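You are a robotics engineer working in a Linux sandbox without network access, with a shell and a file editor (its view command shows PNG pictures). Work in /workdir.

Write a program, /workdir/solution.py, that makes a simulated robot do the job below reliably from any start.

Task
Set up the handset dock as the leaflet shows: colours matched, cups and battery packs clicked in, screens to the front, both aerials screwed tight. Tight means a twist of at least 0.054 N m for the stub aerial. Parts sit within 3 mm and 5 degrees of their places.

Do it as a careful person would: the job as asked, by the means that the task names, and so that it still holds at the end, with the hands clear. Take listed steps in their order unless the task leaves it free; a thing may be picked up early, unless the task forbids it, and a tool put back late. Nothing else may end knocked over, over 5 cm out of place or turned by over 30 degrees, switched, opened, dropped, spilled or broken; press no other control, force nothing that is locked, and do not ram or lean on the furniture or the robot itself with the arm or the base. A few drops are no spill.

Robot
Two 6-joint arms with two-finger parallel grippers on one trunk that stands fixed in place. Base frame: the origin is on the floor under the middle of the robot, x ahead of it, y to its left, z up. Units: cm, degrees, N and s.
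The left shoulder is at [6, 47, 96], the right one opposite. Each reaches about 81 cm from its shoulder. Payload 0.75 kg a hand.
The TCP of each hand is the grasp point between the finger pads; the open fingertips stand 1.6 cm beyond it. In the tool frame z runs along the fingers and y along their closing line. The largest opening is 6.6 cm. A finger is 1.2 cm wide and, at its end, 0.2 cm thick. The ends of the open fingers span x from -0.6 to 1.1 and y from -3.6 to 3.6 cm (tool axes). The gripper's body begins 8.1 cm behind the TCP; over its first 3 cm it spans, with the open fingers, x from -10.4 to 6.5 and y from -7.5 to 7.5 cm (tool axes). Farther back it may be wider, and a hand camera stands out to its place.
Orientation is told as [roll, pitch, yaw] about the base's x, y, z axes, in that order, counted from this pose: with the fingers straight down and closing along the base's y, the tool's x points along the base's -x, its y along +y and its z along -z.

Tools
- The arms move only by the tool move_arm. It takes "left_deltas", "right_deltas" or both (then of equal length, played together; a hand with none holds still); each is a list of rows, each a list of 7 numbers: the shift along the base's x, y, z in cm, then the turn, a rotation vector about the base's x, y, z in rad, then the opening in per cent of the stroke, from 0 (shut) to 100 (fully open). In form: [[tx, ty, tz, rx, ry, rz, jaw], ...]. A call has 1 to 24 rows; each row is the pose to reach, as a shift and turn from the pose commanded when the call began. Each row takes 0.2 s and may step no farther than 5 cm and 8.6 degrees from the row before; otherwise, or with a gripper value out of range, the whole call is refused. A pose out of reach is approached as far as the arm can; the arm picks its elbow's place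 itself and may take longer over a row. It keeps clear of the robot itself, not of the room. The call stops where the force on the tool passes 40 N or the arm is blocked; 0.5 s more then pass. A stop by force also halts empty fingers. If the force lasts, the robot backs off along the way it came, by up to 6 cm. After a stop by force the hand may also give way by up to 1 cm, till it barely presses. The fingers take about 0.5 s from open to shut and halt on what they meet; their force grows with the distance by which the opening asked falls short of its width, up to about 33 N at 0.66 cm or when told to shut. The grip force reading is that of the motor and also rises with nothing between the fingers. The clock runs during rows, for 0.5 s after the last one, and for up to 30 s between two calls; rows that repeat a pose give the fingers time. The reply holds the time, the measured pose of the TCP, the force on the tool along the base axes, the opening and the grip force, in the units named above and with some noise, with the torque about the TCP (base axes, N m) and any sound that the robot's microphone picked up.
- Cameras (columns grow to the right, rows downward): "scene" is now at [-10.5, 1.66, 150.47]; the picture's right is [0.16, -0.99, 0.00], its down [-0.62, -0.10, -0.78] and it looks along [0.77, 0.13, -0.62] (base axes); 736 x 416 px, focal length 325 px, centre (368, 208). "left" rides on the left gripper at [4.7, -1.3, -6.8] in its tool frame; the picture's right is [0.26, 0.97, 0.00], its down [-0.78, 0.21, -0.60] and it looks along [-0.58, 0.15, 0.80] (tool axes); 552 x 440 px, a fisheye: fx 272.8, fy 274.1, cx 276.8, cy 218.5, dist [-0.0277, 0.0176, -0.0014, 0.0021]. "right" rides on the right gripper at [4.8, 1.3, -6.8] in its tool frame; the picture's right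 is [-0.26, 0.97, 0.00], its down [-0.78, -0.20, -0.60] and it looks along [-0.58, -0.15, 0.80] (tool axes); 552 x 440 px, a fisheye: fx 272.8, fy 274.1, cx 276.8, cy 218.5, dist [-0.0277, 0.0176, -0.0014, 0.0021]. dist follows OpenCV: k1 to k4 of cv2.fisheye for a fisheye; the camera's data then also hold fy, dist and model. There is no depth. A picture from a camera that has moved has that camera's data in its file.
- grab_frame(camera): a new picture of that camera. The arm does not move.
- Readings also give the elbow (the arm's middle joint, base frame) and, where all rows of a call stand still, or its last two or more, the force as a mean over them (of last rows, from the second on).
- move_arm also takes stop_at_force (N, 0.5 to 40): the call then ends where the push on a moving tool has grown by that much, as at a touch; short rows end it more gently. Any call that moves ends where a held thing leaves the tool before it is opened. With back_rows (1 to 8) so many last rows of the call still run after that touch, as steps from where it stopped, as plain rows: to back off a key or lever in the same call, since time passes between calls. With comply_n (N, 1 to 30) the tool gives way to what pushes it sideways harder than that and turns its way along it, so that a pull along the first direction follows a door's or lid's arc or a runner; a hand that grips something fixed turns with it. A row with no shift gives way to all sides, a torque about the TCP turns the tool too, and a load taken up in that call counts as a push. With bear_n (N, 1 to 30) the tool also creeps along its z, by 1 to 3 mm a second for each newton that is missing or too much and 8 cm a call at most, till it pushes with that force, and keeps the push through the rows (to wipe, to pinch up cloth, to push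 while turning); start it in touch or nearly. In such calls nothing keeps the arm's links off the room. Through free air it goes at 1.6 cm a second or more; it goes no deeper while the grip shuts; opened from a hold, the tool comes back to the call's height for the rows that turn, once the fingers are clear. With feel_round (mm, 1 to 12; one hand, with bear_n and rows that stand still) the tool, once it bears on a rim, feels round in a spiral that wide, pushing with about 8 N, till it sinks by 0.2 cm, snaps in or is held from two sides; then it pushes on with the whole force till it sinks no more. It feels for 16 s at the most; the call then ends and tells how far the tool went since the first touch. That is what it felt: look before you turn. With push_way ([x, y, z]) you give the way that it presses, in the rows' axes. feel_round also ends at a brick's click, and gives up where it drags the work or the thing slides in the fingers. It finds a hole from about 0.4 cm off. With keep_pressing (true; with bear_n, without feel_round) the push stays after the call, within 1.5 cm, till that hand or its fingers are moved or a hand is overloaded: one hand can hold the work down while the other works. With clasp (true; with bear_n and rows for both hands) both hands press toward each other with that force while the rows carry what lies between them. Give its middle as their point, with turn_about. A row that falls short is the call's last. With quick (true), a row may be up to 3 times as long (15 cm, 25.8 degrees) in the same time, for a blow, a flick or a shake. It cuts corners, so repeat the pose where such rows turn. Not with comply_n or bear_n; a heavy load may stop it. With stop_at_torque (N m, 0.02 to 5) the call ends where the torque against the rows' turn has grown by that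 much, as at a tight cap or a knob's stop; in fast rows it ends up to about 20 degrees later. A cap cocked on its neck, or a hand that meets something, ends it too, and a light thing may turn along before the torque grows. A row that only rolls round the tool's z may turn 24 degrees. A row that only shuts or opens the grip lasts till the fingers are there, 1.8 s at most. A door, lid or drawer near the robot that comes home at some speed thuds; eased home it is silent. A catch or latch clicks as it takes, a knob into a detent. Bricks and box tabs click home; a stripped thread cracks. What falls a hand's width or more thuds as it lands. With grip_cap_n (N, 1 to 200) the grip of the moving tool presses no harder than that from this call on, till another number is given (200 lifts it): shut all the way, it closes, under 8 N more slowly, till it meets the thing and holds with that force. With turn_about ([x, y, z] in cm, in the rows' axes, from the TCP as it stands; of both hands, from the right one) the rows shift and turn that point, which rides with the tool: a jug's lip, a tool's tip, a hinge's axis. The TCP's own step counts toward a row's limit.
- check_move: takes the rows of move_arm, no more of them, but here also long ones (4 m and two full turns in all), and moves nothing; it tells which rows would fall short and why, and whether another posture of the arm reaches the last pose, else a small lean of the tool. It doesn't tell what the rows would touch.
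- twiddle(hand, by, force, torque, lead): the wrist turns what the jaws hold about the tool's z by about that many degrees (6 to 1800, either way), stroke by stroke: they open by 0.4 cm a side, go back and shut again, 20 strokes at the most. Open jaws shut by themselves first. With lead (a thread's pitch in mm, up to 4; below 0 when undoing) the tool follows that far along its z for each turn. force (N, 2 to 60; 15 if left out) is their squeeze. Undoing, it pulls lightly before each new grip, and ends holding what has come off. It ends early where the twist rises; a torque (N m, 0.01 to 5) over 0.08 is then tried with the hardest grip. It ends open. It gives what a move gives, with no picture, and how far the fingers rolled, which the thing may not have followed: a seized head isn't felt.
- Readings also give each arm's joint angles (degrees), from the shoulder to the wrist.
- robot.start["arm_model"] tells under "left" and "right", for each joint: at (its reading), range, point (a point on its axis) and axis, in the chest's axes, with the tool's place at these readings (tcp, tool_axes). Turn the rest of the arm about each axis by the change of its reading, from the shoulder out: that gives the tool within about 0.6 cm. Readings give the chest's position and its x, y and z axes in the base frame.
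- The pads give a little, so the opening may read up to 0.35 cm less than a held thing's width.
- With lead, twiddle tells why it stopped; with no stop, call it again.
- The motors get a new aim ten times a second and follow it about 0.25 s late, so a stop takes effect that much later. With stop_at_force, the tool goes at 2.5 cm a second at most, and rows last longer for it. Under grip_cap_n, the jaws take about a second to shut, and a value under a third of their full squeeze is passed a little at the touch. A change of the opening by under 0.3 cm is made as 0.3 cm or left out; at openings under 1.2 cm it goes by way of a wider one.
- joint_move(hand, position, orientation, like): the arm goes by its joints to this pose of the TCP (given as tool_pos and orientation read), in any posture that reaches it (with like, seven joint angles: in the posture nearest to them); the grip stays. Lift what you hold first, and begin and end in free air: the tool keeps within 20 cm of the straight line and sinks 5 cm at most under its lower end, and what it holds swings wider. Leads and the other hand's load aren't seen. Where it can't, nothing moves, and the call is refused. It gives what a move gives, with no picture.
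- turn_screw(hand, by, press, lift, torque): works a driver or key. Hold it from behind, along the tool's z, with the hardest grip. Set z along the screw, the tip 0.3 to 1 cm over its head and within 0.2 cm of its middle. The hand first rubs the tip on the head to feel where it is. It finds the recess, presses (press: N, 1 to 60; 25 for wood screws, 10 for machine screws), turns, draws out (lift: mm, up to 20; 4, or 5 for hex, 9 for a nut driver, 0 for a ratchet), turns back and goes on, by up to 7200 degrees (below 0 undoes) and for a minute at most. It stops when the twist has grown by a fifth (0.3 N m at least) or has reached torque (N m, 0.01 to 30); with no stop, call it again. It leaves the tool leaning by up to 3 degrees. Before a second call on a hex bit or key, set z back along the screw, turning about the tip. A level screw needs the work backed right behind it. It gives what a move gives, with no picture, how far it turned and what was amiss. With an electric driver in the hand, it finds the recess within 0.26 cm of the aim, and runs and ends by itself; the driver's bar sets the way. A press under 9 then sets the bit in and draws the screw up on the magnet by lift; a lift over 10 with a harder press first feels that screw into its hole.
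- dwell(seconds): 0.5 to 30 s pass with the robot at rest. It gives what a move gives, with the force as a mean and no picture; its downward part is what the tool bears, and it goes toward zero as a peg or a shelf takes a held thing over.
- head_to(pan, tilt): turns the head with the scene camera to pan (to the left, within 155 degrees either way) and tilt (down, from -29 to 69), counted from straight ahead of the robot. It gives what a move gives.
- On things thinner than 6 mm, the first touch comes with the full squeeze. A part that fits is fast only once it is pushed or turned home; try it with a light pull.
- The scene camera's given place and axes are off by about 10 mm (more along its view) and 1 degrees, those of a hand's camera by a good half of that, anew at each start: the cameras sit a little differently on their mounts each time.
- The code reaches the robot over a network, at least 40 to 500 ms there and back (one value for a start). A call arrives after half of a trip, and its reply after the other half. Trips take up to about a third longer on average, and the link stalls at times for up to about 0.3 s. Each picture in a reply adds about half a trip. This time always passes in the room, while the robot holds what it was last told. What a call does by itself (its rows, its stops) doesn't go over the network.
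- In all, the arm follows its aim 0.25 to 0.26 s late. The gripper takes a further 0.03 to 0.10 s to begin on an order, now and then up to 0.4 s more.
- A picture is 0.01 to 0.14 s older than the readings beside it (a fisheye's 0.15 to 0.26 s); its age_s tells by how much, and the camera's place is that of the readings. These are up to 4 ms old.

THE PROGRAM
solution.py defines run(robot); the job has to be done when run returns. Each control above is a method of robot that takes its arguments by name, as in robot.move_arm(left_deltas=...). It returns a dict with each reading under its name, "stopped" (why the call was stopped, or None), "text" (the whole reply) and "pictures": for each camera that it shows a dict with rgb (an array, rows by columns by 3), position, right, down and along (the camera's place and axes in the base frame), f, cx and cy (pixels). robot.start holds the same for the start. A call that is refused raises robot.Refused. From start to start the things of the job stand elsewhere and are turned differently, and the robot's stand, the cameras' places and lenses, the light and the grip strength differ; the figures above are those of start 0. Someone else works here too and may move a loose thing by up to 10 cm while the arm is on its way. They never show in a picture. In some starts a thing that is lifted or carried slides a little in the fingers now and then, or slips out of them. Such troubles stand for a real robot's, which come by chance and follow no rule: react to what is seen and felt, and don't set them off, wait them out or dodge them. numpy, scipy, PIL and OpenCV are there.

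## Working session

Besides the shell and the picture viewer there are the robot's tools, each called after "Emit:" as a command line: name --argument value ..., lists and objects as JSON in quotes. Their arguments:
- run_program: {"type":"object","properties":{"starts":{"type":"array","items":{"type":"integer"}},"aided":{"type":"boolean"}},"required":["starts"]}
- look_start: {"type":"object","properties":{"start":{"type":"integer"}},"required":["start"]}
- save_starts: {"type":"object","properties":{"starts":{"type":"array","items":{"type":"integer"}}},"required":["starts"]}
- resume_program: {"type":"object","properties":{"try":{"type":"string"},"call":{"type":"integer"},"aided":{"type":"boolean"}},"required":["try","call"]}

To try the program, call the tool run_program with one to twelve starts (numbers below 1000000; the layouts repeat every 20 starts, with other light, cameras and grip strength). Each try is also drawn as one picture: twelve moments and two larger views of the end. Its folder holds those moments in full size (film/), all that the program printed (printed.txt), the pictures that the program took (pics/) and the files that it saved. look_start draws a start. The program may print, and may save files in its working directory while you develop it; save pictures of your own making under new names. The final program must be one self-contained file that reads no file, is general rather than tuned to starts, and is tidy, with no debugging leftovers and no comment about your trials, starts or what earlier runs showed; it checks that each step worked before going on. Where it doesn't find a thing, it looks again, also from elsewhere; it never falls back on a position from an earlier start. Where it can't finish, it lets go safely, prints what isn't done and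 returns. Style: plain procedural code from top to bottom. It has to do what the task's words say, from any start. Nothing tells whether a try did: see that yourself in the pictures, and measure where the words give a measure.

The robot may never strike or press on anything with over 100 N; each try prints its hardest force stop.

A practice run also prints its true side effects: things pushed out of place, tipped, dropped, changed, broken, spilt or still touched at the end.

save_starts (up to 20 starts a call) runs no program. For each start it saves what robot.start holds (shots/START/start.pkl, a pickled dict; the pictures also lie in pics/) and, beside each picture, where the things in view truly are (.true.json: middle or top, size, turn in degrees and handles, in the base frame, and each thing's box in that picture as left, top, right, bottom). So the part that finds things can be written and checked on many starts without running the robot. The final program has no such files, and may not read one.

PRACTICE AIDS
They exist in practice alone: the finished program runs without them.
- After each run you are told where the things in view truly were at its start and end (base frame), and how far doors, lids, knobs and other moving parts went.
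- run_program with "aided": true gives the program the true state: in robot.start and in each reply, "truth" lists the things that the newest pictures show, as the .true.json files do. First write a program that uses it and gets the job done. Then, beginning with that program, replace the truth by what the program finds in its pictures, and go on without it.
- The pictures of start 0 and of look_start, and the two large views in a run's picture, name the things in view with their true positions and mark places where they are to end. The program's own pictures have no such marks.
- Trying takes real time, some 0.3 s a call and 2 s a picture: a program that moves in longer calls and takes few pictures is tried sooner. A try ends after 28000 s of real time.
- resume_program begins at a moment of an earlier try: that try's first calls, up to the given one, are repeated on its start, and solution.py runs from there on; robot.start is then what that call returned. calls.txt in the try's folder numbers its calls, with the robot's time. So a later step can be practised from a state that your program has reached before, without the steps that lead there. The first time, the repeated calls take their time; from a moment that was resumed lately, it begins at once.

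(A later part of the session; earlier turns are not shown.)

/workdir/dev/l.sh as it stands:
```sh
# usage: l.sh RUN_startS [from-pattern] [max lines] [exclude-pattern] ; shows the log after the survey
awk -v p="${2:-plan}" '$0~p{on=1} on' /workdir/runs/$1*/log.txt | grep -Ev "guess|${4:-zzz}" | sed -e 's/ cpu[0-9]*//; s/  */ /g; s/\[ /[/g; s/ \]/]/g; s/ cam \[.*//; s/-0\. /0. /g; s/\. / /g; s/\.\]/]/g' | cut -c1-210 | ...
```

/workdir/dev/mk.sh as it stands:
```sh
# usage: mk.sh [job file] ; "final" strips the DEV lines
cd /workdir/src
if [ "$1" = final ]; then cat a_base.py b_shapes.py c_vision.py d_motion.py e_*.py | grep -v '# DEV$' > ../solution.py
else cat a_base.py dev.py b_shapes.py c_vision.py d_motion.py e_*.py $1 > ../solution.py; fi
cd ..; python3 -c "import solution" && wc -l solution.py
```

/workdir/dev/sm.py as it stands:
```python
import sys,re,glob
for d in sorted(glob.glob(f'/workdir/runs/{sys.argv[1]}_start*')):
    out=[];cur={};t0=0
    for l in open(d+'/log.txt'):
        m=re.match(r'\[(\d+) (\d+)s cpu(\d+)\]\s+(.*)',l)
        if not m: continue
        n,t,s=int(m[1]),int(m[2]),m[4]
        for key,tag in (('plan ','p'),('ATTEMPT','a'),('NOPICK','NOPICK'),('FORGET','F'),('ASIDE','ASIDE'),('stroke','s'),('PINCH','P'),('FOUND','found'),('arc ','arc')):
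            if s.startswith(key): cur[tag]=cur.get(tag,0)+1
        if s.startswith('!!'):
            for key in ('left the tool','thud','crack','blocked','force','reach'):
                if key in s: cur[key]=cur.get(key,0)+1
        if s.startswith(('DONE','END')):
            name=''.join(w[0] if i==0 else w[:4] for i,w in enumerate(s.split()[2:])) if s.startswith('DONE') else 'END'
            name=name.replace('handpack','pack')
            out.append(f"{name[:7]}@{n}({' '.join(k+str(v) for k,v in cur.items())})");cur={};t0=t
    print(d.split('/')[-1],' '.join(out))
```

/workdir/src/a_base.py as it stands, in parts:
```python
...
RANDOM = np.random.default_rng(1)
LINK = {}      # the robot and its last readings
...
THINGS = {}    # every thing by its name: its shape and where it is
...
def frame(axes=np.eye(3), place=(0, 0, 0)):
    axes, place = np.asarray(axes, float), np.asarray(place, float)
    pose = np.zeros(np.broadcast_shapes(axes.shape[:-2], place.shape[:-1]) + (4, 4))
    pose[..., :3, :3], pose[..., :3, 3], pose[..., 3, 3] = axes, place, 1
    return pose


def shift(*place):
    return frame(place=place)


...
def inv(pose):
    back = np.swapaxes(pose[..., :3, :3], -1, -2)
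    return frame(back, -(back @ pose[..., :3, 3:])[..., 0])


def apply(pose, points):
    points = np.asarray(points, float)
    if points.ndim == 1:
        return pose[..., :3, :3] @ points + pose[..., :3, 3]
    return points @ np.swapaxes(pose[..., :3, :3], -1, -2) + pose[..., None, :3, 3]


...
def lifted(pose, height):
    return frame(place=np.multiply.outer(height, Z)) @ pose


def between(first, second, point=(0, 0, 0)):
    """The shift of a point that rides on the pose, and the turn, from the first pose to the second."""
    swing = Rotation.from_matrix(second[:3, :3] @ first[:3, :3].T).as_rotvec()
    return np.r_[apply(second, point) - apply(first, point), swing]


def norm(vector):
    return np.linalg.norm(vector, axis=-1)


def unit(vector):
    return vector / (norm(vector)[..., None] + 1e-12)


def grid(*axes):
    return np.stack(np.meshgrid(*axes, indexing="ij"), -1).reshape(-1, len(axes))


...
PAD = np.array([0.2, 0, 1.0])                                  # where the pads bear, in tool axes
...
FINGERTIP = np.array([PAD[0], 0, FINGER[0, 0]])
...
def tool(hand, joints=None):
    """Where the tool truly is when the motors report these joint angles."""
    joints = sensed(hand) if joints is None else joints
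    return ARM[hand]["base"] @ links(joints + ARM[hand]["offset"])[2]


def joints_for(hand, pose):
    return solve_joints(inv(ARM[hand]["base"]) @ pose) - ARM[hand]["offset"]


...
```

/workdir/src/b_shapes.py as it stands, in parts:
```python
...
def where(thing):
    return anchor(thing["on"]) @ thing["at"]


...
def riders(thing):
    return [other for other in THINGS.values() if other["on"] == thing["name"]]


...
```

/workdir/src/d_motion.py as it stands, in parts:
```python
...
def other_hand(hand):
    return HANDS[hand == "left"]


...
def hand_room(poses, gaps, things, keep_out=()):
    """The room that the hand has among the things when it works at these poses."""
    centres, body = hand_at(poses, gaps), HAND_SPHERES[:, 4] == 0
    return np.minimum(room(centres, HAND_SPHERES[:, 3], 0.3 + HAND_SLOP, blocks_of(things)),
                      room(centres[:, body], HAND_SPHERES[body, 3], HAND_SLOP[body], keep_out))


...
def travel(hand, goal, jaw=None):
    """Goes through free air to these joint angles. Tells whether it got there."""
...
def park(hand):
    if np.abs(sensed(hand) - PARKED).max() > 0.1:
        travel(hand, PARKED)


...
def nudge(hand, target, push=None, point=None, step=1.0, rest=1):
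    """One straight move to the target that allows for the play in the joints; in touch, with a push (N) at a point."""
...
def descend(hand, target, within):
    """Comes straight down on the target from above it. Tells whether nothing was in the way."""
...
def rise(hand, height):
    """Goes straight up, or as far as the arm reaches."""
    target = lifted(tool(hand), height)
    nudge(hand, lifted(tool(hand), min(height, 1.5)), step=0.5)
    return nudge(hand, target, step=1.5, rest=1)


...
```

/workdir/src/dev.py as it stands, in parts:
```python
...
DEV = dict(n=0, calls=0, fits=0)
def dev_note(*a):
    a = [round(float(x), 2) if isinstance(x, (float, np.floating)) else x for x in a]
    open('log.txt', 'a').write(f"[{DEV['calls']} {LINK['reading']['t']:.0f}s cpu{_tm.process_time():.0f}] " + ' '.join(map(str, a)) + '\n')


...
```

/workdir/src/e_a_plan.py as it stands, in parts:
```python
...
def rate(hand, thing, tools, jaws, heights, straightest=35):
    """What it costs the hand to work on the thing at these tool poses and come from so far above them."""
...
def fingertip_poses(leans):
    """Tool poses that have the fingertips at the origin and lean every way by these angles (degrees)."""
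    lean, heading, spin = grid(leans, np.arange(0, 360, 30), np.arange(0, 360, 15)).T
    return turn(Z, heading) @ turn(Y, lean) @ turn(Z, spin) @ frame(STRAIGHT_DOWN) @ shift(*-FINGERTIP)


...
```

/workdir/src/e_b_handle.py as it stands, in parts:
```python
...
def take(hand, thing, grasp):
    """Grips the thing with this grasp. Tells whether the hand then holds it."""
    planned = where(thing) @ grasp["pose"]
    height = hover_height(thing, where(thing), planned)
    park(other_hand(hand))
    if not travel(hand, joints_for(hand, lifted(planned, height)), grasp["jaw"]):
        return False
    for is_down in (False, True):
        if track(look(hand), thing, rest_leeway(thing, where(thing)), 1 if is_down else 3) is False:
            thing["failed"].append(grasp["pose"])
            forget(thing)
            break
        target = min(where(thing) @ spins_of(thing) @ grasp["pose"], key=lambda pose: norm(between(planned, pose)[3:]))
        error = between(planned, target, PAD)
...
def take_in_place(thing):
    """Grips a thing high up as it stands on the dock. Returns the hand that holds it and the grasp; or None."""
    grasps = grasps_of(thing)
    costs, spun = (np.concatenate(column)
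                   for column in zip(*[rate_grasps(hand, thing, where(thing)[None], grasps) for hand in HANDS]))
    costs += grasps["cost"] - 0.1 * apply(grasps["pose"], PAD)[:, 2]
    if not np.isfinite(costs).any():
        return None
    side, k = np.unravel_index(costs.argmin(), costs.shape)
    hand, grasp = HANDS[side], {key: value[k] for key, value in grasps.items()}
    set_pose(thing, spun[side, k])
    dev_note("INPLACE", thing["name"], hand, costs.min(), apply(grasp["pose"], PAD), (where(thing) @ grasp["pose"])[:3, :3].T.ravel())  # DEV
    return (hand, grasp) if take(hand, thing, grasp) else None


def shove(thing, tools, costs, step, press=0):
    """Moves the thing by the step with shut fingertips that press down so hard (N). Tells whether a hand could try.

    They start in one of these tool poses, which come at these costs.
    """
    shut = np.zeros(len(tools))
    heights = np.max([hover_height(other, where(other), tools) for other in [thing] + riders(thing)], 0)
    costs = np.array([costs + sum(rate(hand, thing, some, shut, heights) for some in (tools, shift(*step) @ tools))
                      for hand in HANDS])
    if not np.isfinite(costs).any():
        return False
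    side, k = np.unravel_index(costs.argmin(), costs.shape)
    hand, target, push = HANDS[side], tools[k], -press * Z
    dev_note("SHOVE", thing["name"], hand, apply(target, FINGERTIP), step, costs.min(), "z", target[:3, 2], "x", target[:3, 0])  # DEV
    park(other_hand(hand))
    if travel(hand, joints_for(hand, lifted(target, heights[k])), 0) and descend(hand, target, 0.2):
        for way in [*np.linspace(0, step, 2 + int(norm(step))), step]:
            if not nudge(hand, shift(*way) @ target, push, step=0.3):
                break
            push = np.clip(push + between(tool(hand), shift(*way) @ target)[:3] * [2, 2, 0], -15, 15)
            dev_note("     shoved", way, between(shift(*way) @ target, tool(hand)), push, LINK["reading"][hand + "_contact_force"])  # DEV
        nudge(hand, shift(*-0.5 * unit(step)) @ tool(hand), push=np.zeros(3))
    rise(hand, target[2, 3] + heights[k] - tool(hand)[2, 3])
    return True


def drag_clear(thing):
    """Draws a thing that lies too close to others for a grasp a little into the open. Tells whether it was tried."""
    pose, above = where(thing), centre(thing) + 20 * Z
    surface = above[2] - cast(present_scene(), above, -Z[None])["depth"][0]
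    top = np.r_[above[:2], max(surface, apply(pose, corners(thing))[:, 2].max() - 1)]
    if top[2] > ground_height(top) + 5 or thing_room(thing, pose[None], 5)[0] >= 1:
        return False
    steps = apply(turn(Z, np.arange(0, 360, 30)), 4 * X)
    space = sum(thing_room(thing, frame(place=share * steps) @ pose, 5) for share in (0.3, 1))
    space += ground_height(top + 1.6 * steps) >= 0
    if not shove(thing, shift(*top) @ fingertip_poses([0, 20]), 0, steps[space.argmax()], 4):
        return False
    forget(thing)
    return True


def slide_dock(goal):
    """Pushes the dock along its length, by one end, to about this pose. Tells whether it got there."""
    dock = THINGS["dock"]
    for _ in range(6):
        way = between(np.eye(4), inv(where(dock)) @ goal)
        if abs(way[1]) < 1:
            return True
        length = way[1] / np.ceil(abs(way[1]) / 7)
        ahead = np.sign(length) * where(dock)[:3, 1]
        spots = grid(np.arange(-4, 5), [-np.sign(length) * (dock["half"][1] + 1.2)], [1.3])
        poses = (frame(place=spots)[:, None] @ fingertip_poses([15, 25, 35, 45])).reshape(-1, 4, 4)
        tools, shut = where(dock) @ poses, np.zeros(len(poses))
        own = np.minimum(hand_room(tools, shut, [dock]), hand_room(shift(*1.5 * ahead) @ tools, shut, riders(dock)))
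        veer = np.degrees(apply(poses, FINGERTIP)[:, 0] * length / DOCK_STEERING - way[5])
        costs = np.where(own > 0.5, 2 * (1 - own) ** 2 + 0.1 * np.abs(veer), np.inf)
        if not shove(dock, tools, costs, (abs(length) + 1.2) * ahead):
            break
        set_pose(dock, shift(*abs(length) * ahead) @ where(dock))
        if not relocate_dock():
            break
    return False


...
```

```bash
cd /workdir; grep -n "BOARD_LOW\|\"ground\"\|DOCK_STEERING\|^FINGERTIP\|^PAD" src/[a-e]*.py | head -20; cat src/e_bb_seat.py
```

```text
src/a_base.py:102:PAD = np.array([0.2, 0, 1.0])                                  # where the pads bear, in tool axes
src/a_base.py:105:FINGERTIP = np.array([PAD[0], 0, FINGER[0, 0]])
src/b_shapes.py:15:DOCK_STEERING = 450          # cm pushed times cm off the middle of its end, for each rad that the dock turns
src/b_shapes.py:17:BOARD_LOW, BOARD_HIGH, BOARD_THICKNESS = np.array([-18.5, -43]), np.array([11.5, 43]), 0.6
src/b_shapes.py:125:    add_thing("table", "ground", [(box((-22, 50), (-65, 65), (-3, -BOARD_THICKNESS)), "table")])
src/b_shapes.py:126:    add_thing("board", "ground", [(box(*zip(BOARD_LOW, BOARD_HIGH), (-BOARD_THICKNESS, 0)), "wood")])
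src/b_shapes.py:207:    on_board = ((places[..., :2] > BOARD_LOW) & (places[..., :2] < BOARD_HIGH)).all(-1)
src/c_vision.py:304:        if other["kind"] != "ground" and other is not thing:
src/c_vision.py:451:def search(thing, pictures, low=BOARD_LOW, high=BOARD_HIGH, may_lean=False):
src/d_motion.py:100:              if other["kind"] != "ground" and other is not thing and not rides_on(other, thing["name"])]
src/e_b_handle.py:35:    for low, high in ((BOARD_LOW, BOARD_HIGH), (SEARCH_LOW, SEARCH_HIGH)):
src/e_b_handle.py:191:        veer = np.degrees(apply(poses, FINGERTIP)[:, 0] * length / DOCK_STEERING - way[5])


# ---------------------------------------------------------------- seating parts

# Where to aim at a socket, one go after another.
HOPS = [np.zeros(3)] * 3 + [apply(turn(Z, 140 * k), (0.2 + 0.02 * k) * X) for k in range(9)]


def socket_error(thing, goal, socket, point=(0, 0, 0)):
    """How far the thing is from its goal, in the socket's axes: the shift at a point of the socket, and the turn."""
    return between(np.eye(4), inv(socket) @ where(thing) @ inv(goal) @ socket, point)


def corners_to_try(hand, socket):
    """The socket's corners, first the one that is nearest to the arm's shoulder."""
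    return np.sign(apply(inv(socket), ARM[hand]["base"][:3, 3])[:2]) * np.array([(1, 1), (-1, -1), (1, -1), (-1, 1)])


def slip_in(hand, thing, seat, half, depth, corner, host, firmly, overshoot):
    """Brings a box-shaped plug into its socket: a corner dips in, slides to the socket's corner, and the rest follows.

    seat() gives the thing's goal and the socket: the middle of its floor, with z up. Tells whether the plug went in.
    """
    outward = np.r_[corner, 0]
    tip = outward * np.r_[half, 0]

    def aim(lean, inset, height):
        goal, socket = seat()
        step = np.r_[height * Z - inset * outward, np.cross(Z, outward / np.r_[half, 1]) * 0.15 * lean]
        return socket @ moved(np.eye(4), step, tip) @ inv(socket) @ goal @ inv(thing["at"])

    def push(lean, inset, height, down, aside):
        socket = seat()[1]
        nudge(hand, aim(lean, inset, height), socket[:3, :3] @ (aside * outward - down * Z), apply(socket, tip), rest=1)
        dev_seat(f"push {lean} {inset} {height:.2f} {down} {aside}", hand, thing, seat, tip)  # DEV

    descend(hand, aim(1, 0.35, depth + 0.7), 0.2)
    if not inspect(hand, thing, host):
        return False
    point = apply(inv(aim(1, 0.35, depth)) @ seat()[1], tip + depth * Z)
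    settle(hand, aim(1, 0.35, depth + 0.3), 0.15, 6, point)
    dev_seat("hover", hand, thing, seat, tip)  # DEV
    for height, down in ((depth - 0.05, 0), (depth - 0.3, 0), (depth - 0.35, 2.5)):
        push(1, 0.35, height, down, 0)
    for aside in firmly * np.array([0.3, 0.6, 1]):
        push(1, 0, depth - 0.45, 3, aside)
        if (socket_error(thing, *seat(), tip)[:2] * corner).max() > overshoot:
            return False
    for lean in (0.5, 0):
        push(lean, 0, depth - 0.5, 3.5, 0.75 * firmly)
    push(0, 0, depth - 0.68, 4, 0)
    return socket_error(thing, *seat())[2] < depth - 0.2


def press_home(hand, thing, seat):
    """Presses the held thing straight down, harder and harder, till it clicks."""
    clicks, righting = LINK["clicks"], np.zeros(6)
    for force in range(7, 32, 4):
        goal, socket = seat()
        target = goal @ inv(thing["at"])
        went = nudge(hand, moved(target, righting, socket[:3, 3]), -force * Z, socket[:3, 3], rest=2)
        dev_seat(f"press {force}", hand, thing, seat)  # DEV
        if LINK["clicks"] > clicks or not went:
            break
        righting[3:] += 0.7 * between(tool(hand), target)[3:]
    return LINK["clicks"] > clicks


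def over_seat(thing, seat, height, aside):
    """The tool pose that holds the thing so high over its seat and so far aside."""
    goal, socket = seat()
    return socket @ shift(*(height * Z + aside)) @ inv(socket) @ goal @ inv(thing["at"])


def sinks_to(hand, thing, seat, height, aside, forces):
    """Lowers the held thing with these pushes (N) in turn. Tells whether it came down to this height over its seat."""
    for force in forces:
        nudge(hand, over_seat(thing, seat, height, aside), -force * Z, where(thing)[:3, 3])
        dev_seat(f"lower {height:.2f} {force}", hand, thing, seat)  # DEV
        if socket_error(thing, *seat())[2] < height + 0.3:
            return True
    return False


def hover(hand, thing, seat, rim, aside):
    """Holds the thing just over a rim that is so high over its seat on the dock. Tells whether all looks right."""
    descend(hand, over_seat(thing, seat, rim + 0.6, aside), 0.2)
    if not inspect(hand, thing, THINGS["dock"]):
        return False
    settle(hand, over_seat(thing, seat, rim + 0.35, aside), 0.1, 6, thing["at"][:3, 3], 0.3)
    dev_seat("hover", hand, thing, seat)  # DEV
    return True


def pass_rim(hand, thing, seat, rim):
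    """Lowers the held thing past a rim that is so high over its seat on the dock. Tells whether it got by.

    Where it comes down on the rim, the next go makes up for how far off it came, and later ones feel about.
    """
    allowance = np.zeros(3)
    for hop in HOPS:
        dev_note("ATTEMPT", thing["name"], hand, hop, allowance)  # DEV
        if not hover(hand, thing, seat, rim, hop + allowance):
            return False
        if sinks_to(hand, thing, seat, rim - 0.48, hop + allowance, (0, 1.5, 2 if thing["is_rod"] else 4)):
            return True
        error = socket_error(thing, *seat())[:3]
        allowance = np.clip(allowance - (error - hop) * [0.7, 0.7, 0], -0.35, 0.35)
        rise(hand, max(rim + 0.8 - error[2], 0.3))
    return False


def lower_into(hand, thing, seat, depth, inside=np.zeros(3)):
    """Lowers the held thing into a socket so deep, keeping so far aside once in. Tells whether it got to the floor."""
    for _ in range(3):
        if not pass_rim(hand, thing, seat, depth):
            break
        heights = np.linspace(depth - 0.5, 0, 2 + int(depth / 1.2))[1:]
        if all(sinks_to(hand, thing, seat, height, inside, (0, 3, 7)) for height in heights):
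            return sinks_to(hand, thing, seat, 0, np.zeros(3), [4]) or holds(hand, thing)
        if thing["is_rod"] and socket_error(thing, *seat())[2] < depth - 1:
            return True
        rise(hand, depth + 0.8 - socket_error(thing, *seat())[2])
    return False


def stand_upright(hand, stylus, seat, jaw):
    """Brings the pads right over the hole that the stylus is in and lets go, so that it stays upright on its tip."""
    upright = seat @ turn(Z, np.degrees(between(seat, where(stylus))[5]))
    settle(hand, lifted(upright, where(stylus)[2, 3] - seat[2, 3] + 0.1) @ inv(stylus["at"]), 0.06, 8, upright=0.4)
    dev_part("UPRIGHT", hand, stylus, seat, apply(inv(stylus["at"]), PAD) * Z)  # DEV
    let_go(hand, stylus, jaw, "dock")


def set_on_stud(hand, aerial, seat):
    """Feels the stud's top with the edge of the held aerial's foot, then lowers the aerial on to it.

    Tells whether it has sunk below that top, into the thread.
    """
    top = STUD_HEIGHT - NUT_HEIGHT
    for side in (1, -1, 1, -1):
        aside = 0.5 * side * unit(tool(hand)[:3, 1] @ seat()[1][:3, :3] * [1, 1, 0])
        if not hover(hand, aerial, seat, top, aside):
            break
        for force in (0, 1.5):
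            sinks_to(hand, aerial, seat, top - 0.48, aside, [force])
        felt, level = socket_error(aerial, *seat())[2], LINK["reading"][hand + "_tool_pos"][2]
        dev_note("FELT", felt, level)  # DEV
        rise(hand, 0.8)
        if abs(felt - top) > 0.37:
            continue
        if not pass_rim(hand, aerial, seat, felt):
            break
        sinks_to(hand, aerial, seat, felt - 0.5, socket_error(aerial, *seat())[:3] * [1, 1, 0], [1.5])
        if not inspect(hand, aerial, THINGS["dock"]):
            break
        drop = level - LINK["reading"][hand + "_tool_pos"][2]
        dev_seat(f"drop {drop:.2f} ON", hand, aerial, seat)  # DEV
        if 0.22 < drop < 0.65 and norm(socket_error(aerial, *seat())[:2]) < 0.35:
            return True
        rise(hand, 1)
    return False


def twist(hand):
    """The torque (N m) about the upright line through the pads, as the motors reckon it."""
    lever = links(sensed(hand))[2][:3, :3] @ PAD / 100
    return LINK["reading"][hand + "_moment"][2] - np.cross(lever, LINK["reading"][hand + "_contact_force"])[2]


def tightness(aerial):
    """How much more twist the last strokes past the thread's end took than those before it; 0 if they are too few."""
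    free = [torque for turns, torque in aerial["strokes"] if turns < THREAD_TURNS - 0.02]
    past = [torque for turns, torque in aerial["strokes"] if turns > THREAD_TURNS + 0.05]
    return np.mean(past[-5:]) - np.mean(free[-4:]) if len(past) >= 3 else 0


def screw_down(hand, aerial, seat, held_at):
    """Turns the aerial that stands on its stud between the fingers, stroke by stroke, and lets go.

    Tells whether it is down on the stud's nut and tight: its twist is well over what is asked for, or the hardest
    grip has slid a whole turn round it, which takes more than that.
    """
    home = seat()[1][:3, 3]
    start, width = (value[0] for value in free_arcs(hand, aerial, seat()[0], dict(pose=held_at[None])))
    start = (start + 180) % 360 - 180
    dev_note("arc", start, width)  # DEV

    def angle():
        return np.degrees(between(seat()[0] @ held_at, tool(hand))[5])

    def arc(last, pace=7):
        turns = turn(Z, np.linspace(angle(), last, 2 + int(abs(last - angle()) / pace)))
        return lifted(seat()[0], THREAD_LENGTH) @ turns @ held_at

    # A leaning hand tends to drag the dock along: it goes slowly and, till the last turn, bears against the drift.
    slowly = 2.2 / max(norm(held_at[:2, 2]), 0.32)
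    misses, is_tight, most_turns = 0, False, max(aerial["turns"], THREAD_TURNS) + 1.5
    while not is_tight and misses < 2 and aerial["turns"] < most_turns:
        is_loose = aerial["turns"] < THREAD_TURNS - 1
        grip(hand, 0, grip_cap_n=28 if is_loose else 200)
        before, drift = angle(), np.clip(seat()[1][:3, 3] - home, -1, 1) * [0.5, 0.5, 0] * is_loose
        sweep(hand, shift(*-drift) @ arc(start - width, slowly), -1.5 * Z)
        misses = misses + 1 if opening(hand) < 0.8 or before - angle() < 5 else 0
        if not misses:
            aerial["turns"] += (before - angle()) / 360
            aerial["strokes"].append((aerial["turns"], twist(hand)))
        dev_note("stroke", before, angle(), 360 * aerial["turns"], 0, twist(hand), tightness(aerial), opening(hand), drift, LINK["reading"][hand + "_finger_force"])  # DEV
        grip(hand, STROKE_JAW)
        picture = dict(look(hand), pinned=True)
        misses += 2 * (not is_in_place(picture, THINGS["dock"]))
        set_pose(aerial, lifted(seat()[0], THREAD_LENGTH * max(1 - aerial["turns"] / THREAD_TURNS, 0)))
        track(picture, aerial, leeway([0.1, 0.1, 0.3], [2, 2, 0.1]))
        is_down = socket_error(aerial, *seat())[2] < 0.25 and not misses
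        is_tight = is_down and (tightness(aerial) > 1.5 * TIGHT or aerial["turns"] > THREAD_TURNS + 1.1)
        dev_seat("free", hand, aerial, seat)  # DEV
        if not is_tight and misses < 2:
            sweep(hand, arc(start), rest=1)
            settle(hand, arc(start)[-1], 0.2, 2)
    rise(hand, hover_height(aerial, where(aerial), tool(hand)))
    return is_tight
```

```bash
cd /workdir; sed -n '/^def add_kit/,/^def /p' src/b_shapes.py | head -50; sed -n '/^def dev_resume/,/^def dev_end/p' src/dev.py
```

```text
def add_kit():
    add_thing("table", "ground", [(box((-22, 50), (-65, 65), (-3, -BOARD_THICKNESS)), "table")])
    add_thing("board", "ground", [(box(*zip(BOARD_LOW, BOARD_HIGH), (-BOARD_THICKNESS, 0)), "wood")])
    add_thing("rack", "fixture", [(box((-12, -9), (-38.5, -22.5), (0, 2.15)), "wood")])
    add_thing("dock", "fixture", dock_solids())
    for thing in THINGS.values():
        thing["at"] = np.eye(4)
    for colour in BAYS:
        add_thing(colour + " handset", "handset", handset_solids(colour))
        add_thing(colour + " cup", "cup", cup_solids(colour))
        add_thing(colour + " stylus", "stylus", stylus_solids(colour))
    for number in "123":
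        add_thing("pack " + number, "pack", pack_solids())
    for number in "12":
        add_thing("aerial " + number, "aerial", aerial_solids())


def of_kind(*kinds):
def dev_resume(robot, steps):
    """On a resumed try, takes up the state that was saved at the end of the step with the same clock reading."""
    if robot.start.get('t', 0) < 5:
        return
    import glob
    best = None
    for path in sorted(p for p in glob.glob('/workdir/runs/*/steps.pkl') if p.split('/')[3] >= '022'):
        f = open(path, 'rb')
        try:
            while True:
                n, left, s = _pk.load(f)
                miss = sum(norm(np.subtract(s['reading'][h + '_tool_pos'], robot.start[h + '_tool_pos'])) for h in HANDS) + 0.05 * abs(s['reading']['t'] - robot.start['t'])
                if best is None or miss < best[0]:
                    best = miss, path, n, left, s
        except EOFError:
            pass
    miss, path, n, left, s = best
    ARM.update(s['ARM']); LINK.update(s['link'], robot=robot); DEV['calls'] = n
    dev_note('RESUMED', path, n, miss)
    for name, t in s['things'].items():
        THINGS[name].update(t)
    del steps[:len(steps) - left]


def dev_seat(tag, hand, thing, seat, point=(0, 0, 0)):
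    e = socket_error(thing, *seat(), point)
    r = LINK['reading']
    dev_note('      ', tag, e[:3], np.degrees(e[3:]).round(1), 'F', np.round(r.get(hand + '_mean force', r[hand + '_contact_force'])), 'gap', opening(hand))


def dev_wrap(robot):
    plain = robot.grab_frame

    def grab_frame(camera):
        r = plain(camera=camera)
        DEV['truth'] = r.get('truth')
        now = dict(DEV.get('styli', {}), **{t['name'][0]: t['tilt'] for t in DEV['truth'] or [] if 'stylus' in t['name'] and abs(t['centre'][2] - 81.3) < 0.06})
        if now != DEV.get('styli', {}):
            dev_note('   STYLI', now)
        DEV['styli'] = now
        for t in DEV['truth'] or []:
            if t['name'] == 'charging dock' and 'origin' not in LINK:
                LINK['origin'] = np.array([t['centre'][0], t['centre'][1], 75.6])
        return r
    robot.grab_frame = grab_frame
    for t in robot.start.get('truth') or []:
        if t['name'] == 'charging dock' and 'origin' not in LINK:
            LINK['origin'] = np.array([t['centre'][0], t['centre'][1], 75.6])


def dev_truth(thing, tag=''):
    name = {'pack': 'battery pack', 'aerial': 'stub aerial', 'fixture': 'charging dock'}.get(thing['kind'], thing['name'])
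    found = [t for t in DEV.get('truth') or [] if t['name'] == name]
    if found and 'origin' in LINK and is_placed(thing):
        t = min(found, key=lambda t: norm(t['centre'] - LINK['origin'] - centre(thing)))
        dev_note('      TRUTH', tag, thing['name'], t['centre'] - LINK['origin'], 'mine-true', centre(thing) - t['centre'] + LINK['origin'], 'yaw', t['yaw'] + 90, 'tilt', t.get('tilt'))
```

```bash
cd /workdir; cp -r src keep/src_b034; python3 - <<'EOF'
p='src/e_b_handle.py'
s=open(p).read()
s=s.replace('''def shove(thing, tools, costs, step, press=0):
''','''def hold_board(hand, step):
    """Presses the board down, lest it go along when the dock makes this step on it. Tells whether the hand does."""
    spots = grid([-15, -12], np.arange(12, 41, 4) * (1 if hand == "left" else -1), [1])
    tools = (frame(place=spots)[:, None] @ fingertip_poses([10, 20])).reshape(-1, 4, 4)
    shut, dock = np.zeros(len(tools)), THINGS["dock"]
    costs = rate(hand, THINGS["board"], tools, shut, shut + 4) - 0.01 * np.abs(tools[:, 1, 3])
    costs -= 5 * hand_room(shift(*-step) @ tools, shut, [dock] + riders(dock))
    target = tools[costs.argmin()]
    dev_note("HOLD", hand, apply(target, FINGERTIP), costs.min(), "z", target[:3, 2], "x", target[:3, 0])  # DEV
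    park(other_hand(hand))
    if not travel(hand, joints_for(hand, lifted(target, 4)), 0) or not descend(hand, target, 0.4):
        return False
    return all(nudge(hand, lifted(target, -1), -force * Z, step=0.5) for force in (0, 5, 12))


def shove(thing, tools, costs, step, press=0):
''')
old=s[s.index('''    park(other_hand(hand))
    if travel(hand, joints_for(hand, lifted(target, heights[k])), 0)'''):s.index('def drag_clear')]
new='''    if thing is not THINGS["dock"]:
        park(other_hand(hand))
    elif not hold_board(other_hand(hand), step):
        return False
    if travel(hand, joints_for(hand, lifted(target, heights[k])), 0) and descend(hand, target, 0.2):
        for way in [*np.linspace(0, step, 2 + int(norm(step))), step, step]:
            if not nudge(hand, shift(*way) @ target, push, step=0.3):
                break
            push = np.clip(push + between(tool(hand), shift(*way) @ target)[:3] * [2, 2, 0], -15, 15)
            dev_note("     shoved", way, between(shift(*way) @ target, tool(hand))[:3], push, LINK["reading"][hand + "_contact_force"], apply(tool(other_hand(hand)), FINGERTIP), LINK["reading"][other_hand(hand) + "_contact_force"])  # DEV
        nudge(hand, shift(*-0.5 * unit(step)) @ tool(hand), push=np.zeros(3))
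    rise(hand, target[2, 3] + heights[k] - tool(hand)[2, 3])
    if thing is THINGS["dock"]:
        rise(other_hand(hand), 5)
    return True


'''
s=s.replace(old,new)
s=s.replace('''    dock = THINGS["dock"]
    for _ in range(6):
        way = between(np.eye(4), inv(where(dock)) @ goal)
        if abs(way[1]) < 1:
            return True
        length = way[1] / np.ceil(abs(way[1]) / 7)
        ahead = np.sign(length) * where(dock)[:3, 1]
        spots = grid(np.arange(-4, 5), [-np.sign(length) * (dock["half"][1] + 1.2)], [1.3])
''','''    dock = THINGS["dock"]
    side = np.sign((inv(where(dock)) @ goal)[1, 3])
    for _ in range(6):
        way = between(np.eye(4), inv(where(dock)) @ goal)
        if side * way[1] < 1:
            return True
        length, ahead = way[1] / np.ceil(abs(way[1]) / 7), side * where(dock)[:3, 1]
        spots = grid(np.arange(-4, 5), [-side * (dock["half"][1] + 1.2)], [1.3])
''')
s=s.replace('''    costs += grasps["cost"] - 0.1 * apply(grasps["pose"], PAD)[:, 2]
''','''    costs += grasps["cost"] - 0.1 * apply(grasps["pose"], PAD)[:, 2] + RANDOM.uniform(0, 0.06, costs.shape)
''')
open(p,'w').write(s)
EOF
cat dev/dry4.py; grep -n "def riders" -A4 src/*.py; grep -n "def lifted" -A4 src/*.py
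```

```text
from dry import *
import solution as S
S.park=lambda h:None; S.travel=lambda *a:False; S.rise=lambda *a:None; S.relocate_dock=lambda:True; S.tool=lambda h:np.eye(4)
for s in map(int,sys.argv[1:]):
    d=ideal(s)
    for c,n in zip(BAYS,'123'):
        attach(THINGS[c+' cup'],'dock',cup_seat(c));attach(THINGS[c+' handset'],'dock',handset_seat(c));attach(THINGS['pack '+n],c+' handset',pack_seat(THINGS[c+' handset'],.45))
    print(s, d[:2], [centre(t) for t in of_kind('aerial') if is_placed(t)])
    open('log.txt','w')
    S.slide_dock(shift(0,14-d[1],0)); S.slide_dock(np.eye(4))
    print(open('log.txt').read())
src/b_shapes.py:190:def riders(thing):
src/b_shapes.py-191-    return [other for other in THINGS.values() if other["on"] == thing["name"]]
src/b_shapes.py-192-
src/b_shapes.py-193-
src/b_shapes.py-194-def is_clicked(pack):
src/a_base.py:66:def lifted(pose, height):
src/a_base.py-67-    return frame(place=np.multiply.outer(height, Z)) @ pose
src/a_base.py-68-
src/a_base.py-69-
src/a_base.py-70-def between(first, second, point=(0, 0, 0)):
```

```bash
cd /workdir; sh dev/mk.sh; cd dev; python3 dry4.py 0 11 2>&1 | cut -c1-200 | head -30; cd ..; ls dev/log.txt; rm -f dev/log.txt; sed -n 612,622p runs/034_start131/calls.txt | cut -c1-100
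```

```text
2513 solution.py
0 [56.5, 1.0] [array([ -3. , -22.5,   4.6]), array([ -3. , -38.5,   4.6])]
[0 0s cpu1] SHOVE dock right [ -4.  -17.7   1.3] [0.  7.7 0. ] 0.61 z [ 0.22  0.13 -0.97] x [-0.27  0.96  0.07]
[0 0s cpu2] HOLD left [-15.  40.   1.] -5.4 z [-0.   -0.17 -0.98] x [-0.   -0.98  0.17]

11 [56.5, -4.0] [array([ -3. , -22.5,   4.6]), array([ -3. , -38.5,   4.6])]
[0 0s cpu2] SHOVE dock right [ -4.  -17.7   1.3] [0.  7.2 0. ] 0.66 z [ 0.22  0.13 -0.97] x [-0.27  0.96  0.07]
[0 0s cpu3] HOLD left [-15.  40.   1.] -5.4 z [-0.   -0.17 -0.98] x [-0.   -0.98  0.17]

612 1081.5 s move_arm
613 1087.5 s move_arm
614 1088.6 s move_arm
615 1089.8 s move_arm
616 1091.1 s move_arm
617 1092.9 s move_arm
618 1094.8 s move_arm
619 1106.0 s move_arm
620 1107.4 s move_arm
621 1109.0 s move_arm
622 1110.5 s move_armls: cannot access 'dev/log.txt': No such file or directory
```

```bash
cd /workdir; sed -i 's/np.arange(12, 41, 4) \* (1 if/np.arange(12, 37, 4) * (1 if/' src/e_b_handle.py; sh dev/mk.sh
```

```text
2513 solution.py
```

Emit:
resume_program --try "034_start131" --call 618 --aided true

```text
start 131: the program ran to its end; ended at 3054 s after 1029 calls; force stops 0; side effects: none; picture: runs/035_start131/film.png
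truly, at the start (base frame, cm): blue handset middle [59.0, 26.5, 76.9], turned -88.0 degrees; blue stylus middle [46.2, -39.9, 81.0], turned -90.0 degrees; green handset middle [57.7, 36.3, 76.9], turned 103.0 degrees; green stylus middle [46.2, -28.9, 81.0], turned -90.0 degrees; yellow handset middle [59.0, 18.0, 76.9], turned -89.0 degrees; yellow stylus middle [46.2, -34.4, 81.0], turned -90.0 degrees; blue cup middle [63.0, -39.0, 77.7], turned -86.0 degrees; battery pack middle [44.5, 21.0, 76.5], turned -93.0 degrees; green cup middle [63.0, -28.5, 77.7], turned -93.0 degrees; battery pack middle [44.5, 13.0, 76.5], turned -88.0 degrees; yellow cup middle [54.5, -34.5, 77.7], turned -88.0 degrees; battery pack middle [44.5, 5.0, 76.5], turned -86.0 degrees; stub aerial middle [53.5, -26.5, 80.2], turned -90.0 degrees; stub aerial middle [53.5, -42.5, 80.2], turned -90.0 degrees; dock board middle [53.0, -4.0, 76.4], turned -90.0 degrees; charging dock middle [56.5, -4.0, 77.6], turned -90.0 degrees
truly, at the end (base frame, cm): blue handset middle [55.1, 6.5, 85.1], turned 94.0 degrees; blue stylus middle [51.8, 1.2, 81.3], turned -43.0 degrees; green handset middle [55.6, -3.4, 85.1], turned 94.0 degrees; green stylus middle [52.6, -8.9, 81.3], turned -30.0 degrees; yellow handset middle [56.3, -13.4, 85.1], turned 93.0 degrees; yellow stylus middle [53.0, -18.7, 81.3], turned -74.0 degrees; blue cup middle [55.1, 6.5, 79.9], turned -86.0 degrees; battery pack middle [56.9, -3.3, 85.8], turned 94.0 degrees; green cup middle [55.7, -3.5, 79.9], turned -86.0 degrees; battery pack middle [56.4, 6.5, 85.8], turned 94.0 degrees; yellow cup middle [56.3, -13.5, 79.9], turned -86.0 degrees; battery pack middle [57.6, -13.3, 85.8], turned 93.0 degrees; stub aerial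 middle [59.2, 10.6, 83.4], turned -70.0 degrees; stub aerial middle [61.1, -19.0, 83.4], turned -59.0 degrees; teal t-shirt middle [47.1, -63.6, 78.7], its own corners (two of the hem, then the upper outer ends) [[47.0, -71.6, 75.2], [45.9, -64.2, 75.1], [56.4, -58.7, 75.1], [38.8, -69.0, 75.1]], the middle of its top edge [48.4, -55.3, 75.5], 19% lying open
truly, parts that move: left drawer of the table slides from 0 (shut) to 310 (open) mm: 0 at the start, 0 to 0 on the way, 0 at the end; right drawer of the table slides from 0 (shut) to 310 (open) mm: 0 at the start, 0 to 0 on the way, 0 at the end; brown mailer left front ear turns from 90 (shut) to 0 (open) degrees: -0 at the start, -0 to -0 on the way, -0 at the end
The left aerial took a twist of about 0.17 N m.
The right aerial took a twist of about 0.13 N m.
The dock is set up.
```

```bash
cd /workdir; sh dev/l.sh 035_start131 "RESUMED" 3000 | grep -E "HOLD|DOCK|SHOVE|PINCH|pinch|FORGET|pop" | cut -c1-140;  sh dev/l.sh 035_start131 "SHOVE dock left" 3000 | grep shoved | head -12; python3 dev/sm.py 035; python3 dev/twist.py 035; grep STYLI runs/035_start131/log.txt | tail -1
```

```text
[618 1095s] pinch green handset left inf entry -20.0 -0.7 0.0 pinch -20.0 -0.7 0.0 roll -60.0 [55 57 57]
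[618 1095s] pinch green handset left inf entry -20.0 -0.7 0.0 pinch -20.0 -0.7 0.0 roll -60.0 [48 51 51]
[618 1095s] pinch green handset left inf entry -20.0 -0.7 0.0 pinch -20.0 -0.7 0.0 roll -60.0 [61 63 63]
[618 1095s] pinch green handset left inf entry -20.0 -0.7 0.0 pinch -20.0 -0.7 0.0 roll -60.0 [66 68 68]
[618 1095s] pinch green handset left inf entry -20.0 -0.7 0.0 pinch -20.0 -0.7 0.0 roll -60.0 [70 72 72]
[618 1095s] pinch green handset left inf entry -20.0 -0.7 0.0 pinch -20.0 -0.7 0.0 roll -60.0 [74 76 76]
[618 1095s] pinch green handset left inf entry -20.0 -0.7 0.0 pinch -20.0 -0.7 0.0 roll -60.0 [77 79 79]
[618 1095s] pinch green handset left 5.39 entry -15.0 0.7 1.3 pinch -5.0 0.7 0.3 roll -17.5 [44 53 35]
[618 1095s] pinch green handset left 3.31 entry -15.0 0.7 0.6 pinch -5.0 0.0 0.0 roll -12.5 [44 54 32]
[618 1095s] pinch green handset left 2.11 entry -10.0 0.7 1.3 pinch 0.0 0.0 0.0 roll -15.0 [44 54 31]
[618 1095s] pinch green handset left 1.11 entry -10.0 0.0 0.6 pinch 0.0 0.0 0.0 roll -12.5 [45 55 36]
[618 1095s] pinch green handset left 0.63 entry -5.0 0.7 0.6 pinch 0.0 0.0 0.0 roll -12.5 [42 54 43]
[618 1095s] SHOVE dock right [2.95 -17.69 1.31] [0.01 7.87 -0] 0.57 z [0 0.71 -0.71] x [-0.87 -0.35 -0.35]
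[618 1095s] HOLD left [-15 36 1] -5.36 z [0 -0.17 -0.98] x [0 -0.98 0.17]
[653 1173s] DOCK [-0.37 7.31 0 0 0 0.08]
[653 1173s] SHOVE dock right [-2.9 -10.66 1.31] [-0.62 7.49 -0.01] 0.18 z [0.18 0.38 -0.91] x [0.77 -0.62 -0.11]
[653 1173s] HOLD left [-15 36 1] -5.36 z [0 -0.17 -0.98] x [0 -0.98 0.17]
[687 1244s] DOCK [0.11 13.81 -0.01 0 0 0.01]
[687 1244s] SHOVE dock right [-0.75 -3.89 1.31] [-0.06 7.4 -0.01] 0.39 z [0.28 0.5 -0.82] x [-0.87 0.49 -0]
[687 1244s] HOLD left [-15 36 1] -5.36 z [0 -0.17 -0.98] x [0 -0.98 0.17]
[722 1316s] DOCK [0.1 20.06 -0.01 0 0 -0.03]
[722 1316s] pinch green handset left 0.73 entry -10.0 0.0 0.6 pinch 0.0 0.0 0.0 roll -12.5 [49 59 41]
[733 1340s] PINCH 3.42 [-0.08 0.07 -0.04 0 0.01 -0]
[738 1350s] SHOVE dock left [-1.41 37.86 1.27] [-0.23 -7.9 0.01] 0.04 z [0.2 -0.37 -0.91] x [0.32 0.9 -0.3]
[738 1350s] HOLD right [-15 -36 1] -5.36 z [0 0.17 -0.98] x [-0.97 0.25 0.04]
[774 1424s] DOCK [0.11 13.15 -0.01 0 0 0.03]
[774 1424s] SHOVE dock left [1.59 30.91 1.28] [0.23 -7.76 0.01] 0.06 z [0.02 -0.57 -0.82] x [-0.96 -0.24 0.15]
[774 1424s] HOLD right [-15 -36 1] -5.36 z [0 0.17 -0.98] x [-0.97 0.25 0.04]
[809 1495s] DOCK [-0.09 6.36 0 0 0 0.01]
[809 1495s] SHOVE dock left [0.76 24.07 1.28] [0.07 -7.55 0.01] 0.05 z [0.21 -0.36 -0.91] x [0.52 0.83 -0.21]
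[809 1495s] HOLD right [-15 -36 1] -5.36 z [0 0.17 -0.98] x [-0.97 0.25 0.04]
[844 1570s] DOCK [-0.28 -0.6 0 0 0 -0]
[1050 1915s] DOCK [-0.24 -0.57 0 0 0 -0]
[1349 2503s] DOCK [-0.92 -0.37 0 0 0 0.06]
[755 1384s] shoved [0 0 0] [0 0.01 0.06] [0.01 -0.03 0] [0.9, 0.6, 3.4] [-15.09 -36.11 0.13] [-1.7, -1.1, 24.0]
[756 1386s] shoved [-0.03 -0.99 0] [0.12 0.23 -0.13] [-0.23 -0.49 0] [-4.4, 2.5, 3.0] [-15.08 -36.12 0.13] [-2.6, -2.3, 23.4]
[757 1388s] shoved [-0.06 -1.97 0] [0.35 1.2 -0.02] [-0.93 -2.89 0] [-1.6, 5.6, -0.6] [-15.08 -36.12 0.13] [-1.7, -2.0, 22.9]
[758 1390s] shoved [-0.09 -2.96 0] [0.46 2.2 -0.19] [-1.86 -7.29 0] [-4.9, 11.4, 1.4] [-15.08 -36.13 0.13] [-1.9, -2.9, 22.4]
[759 1393s] shoved [-0.11 -3.95 0] [-0.15 0.93 -0.33] [-1.55 -9.15 0] [-6.6, 15.5, 1.3] [-15.09 -36.2 0.11] [-2.1, -3.0, 21.6]
[760 1396s] shoved [-0.14 -4.94 0] [-0.41 0.01 -0.28] [-0.73 -9.17 0] [-8.3, 14.3, 2.6] [-15.09 -36.23 0.11] [-2.1, -2.5, 23.0]
[761 1398s] shoved [-0.17 -5.92 0] [0.09 0.78 -0.18] [-0.92 -10.73 0] [-7.9, 16.8, 2.1] [-15.09 -36.24 0.11] [-2.2, -3.3, 21.8]
[762 1400s] shoved [-0.2 -6.91 0.01] [-0.47 -0.56 -0.04] [0.01 -9.6 0] [-3.5, 13.5, 0.5] [-15.08 -36.29 0.12] [-1.8, -3.0, 22.8]
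[763 1401s] shoved [-0.23 -7.9 0.01] [0.03 0.26 -0.11] [-0.06 -10.12 0] [-8.0, 17.4, 2.3] [-15.07 -36.29 0.12] [-3.6, -3.1, 22.8]
[764 1402s] shoved [-0.23 -7.9 0.01] [-0.01 0.25 -0.14] [-0.05 -10.63 0] [0.9, 16.1, -3.2] [-15.07 -36.3 0.12] [-2.4, -3.0, 22.7]
[765 1404s] shoved [-0.23 -7.9 0.01] [-0.06 0.1 -0.12] [0.07 -10.83 0] [3.8, 13.7, -4.9] [-15.07 -36.3 0.12] [-2.9, -4.2, 22.4]
[791 1456s] shoved [0 0 0] [-0.07 0.08 -0.18] [0.14 -0.17 0] [-9.7, 1.1, 2.6] [-14.99 -36.05 0.11] [-4.6, -0.3, 25.5]
035_start131 gpack@738(P1) tdockba@844() tgreecu@844() tbluecu@844() tyellcu@844() gstyl@928(p1 a1) ystyl@988(p1 a1) bstyl@1047(p1 a1) laeri@1345(p2 a2 arc1 s44) raeri@1537(p1 a2 arc1 s29) tyellst@1542() tgreest@1633() tbluest@1638() END@1639()
035_start131 tilt 63 grip 25 free 0.16 +-0.03 rise [0.18 0.17 0.15] stops 0000
035_start131 tilt 31 grip 25 free 0.10 +-0.02 rise [0.13 0.14 0.13] stops 000
[1629 3002s cpu77]    STYLI {'g': 3, 'y': 0, 'b': 0}
```

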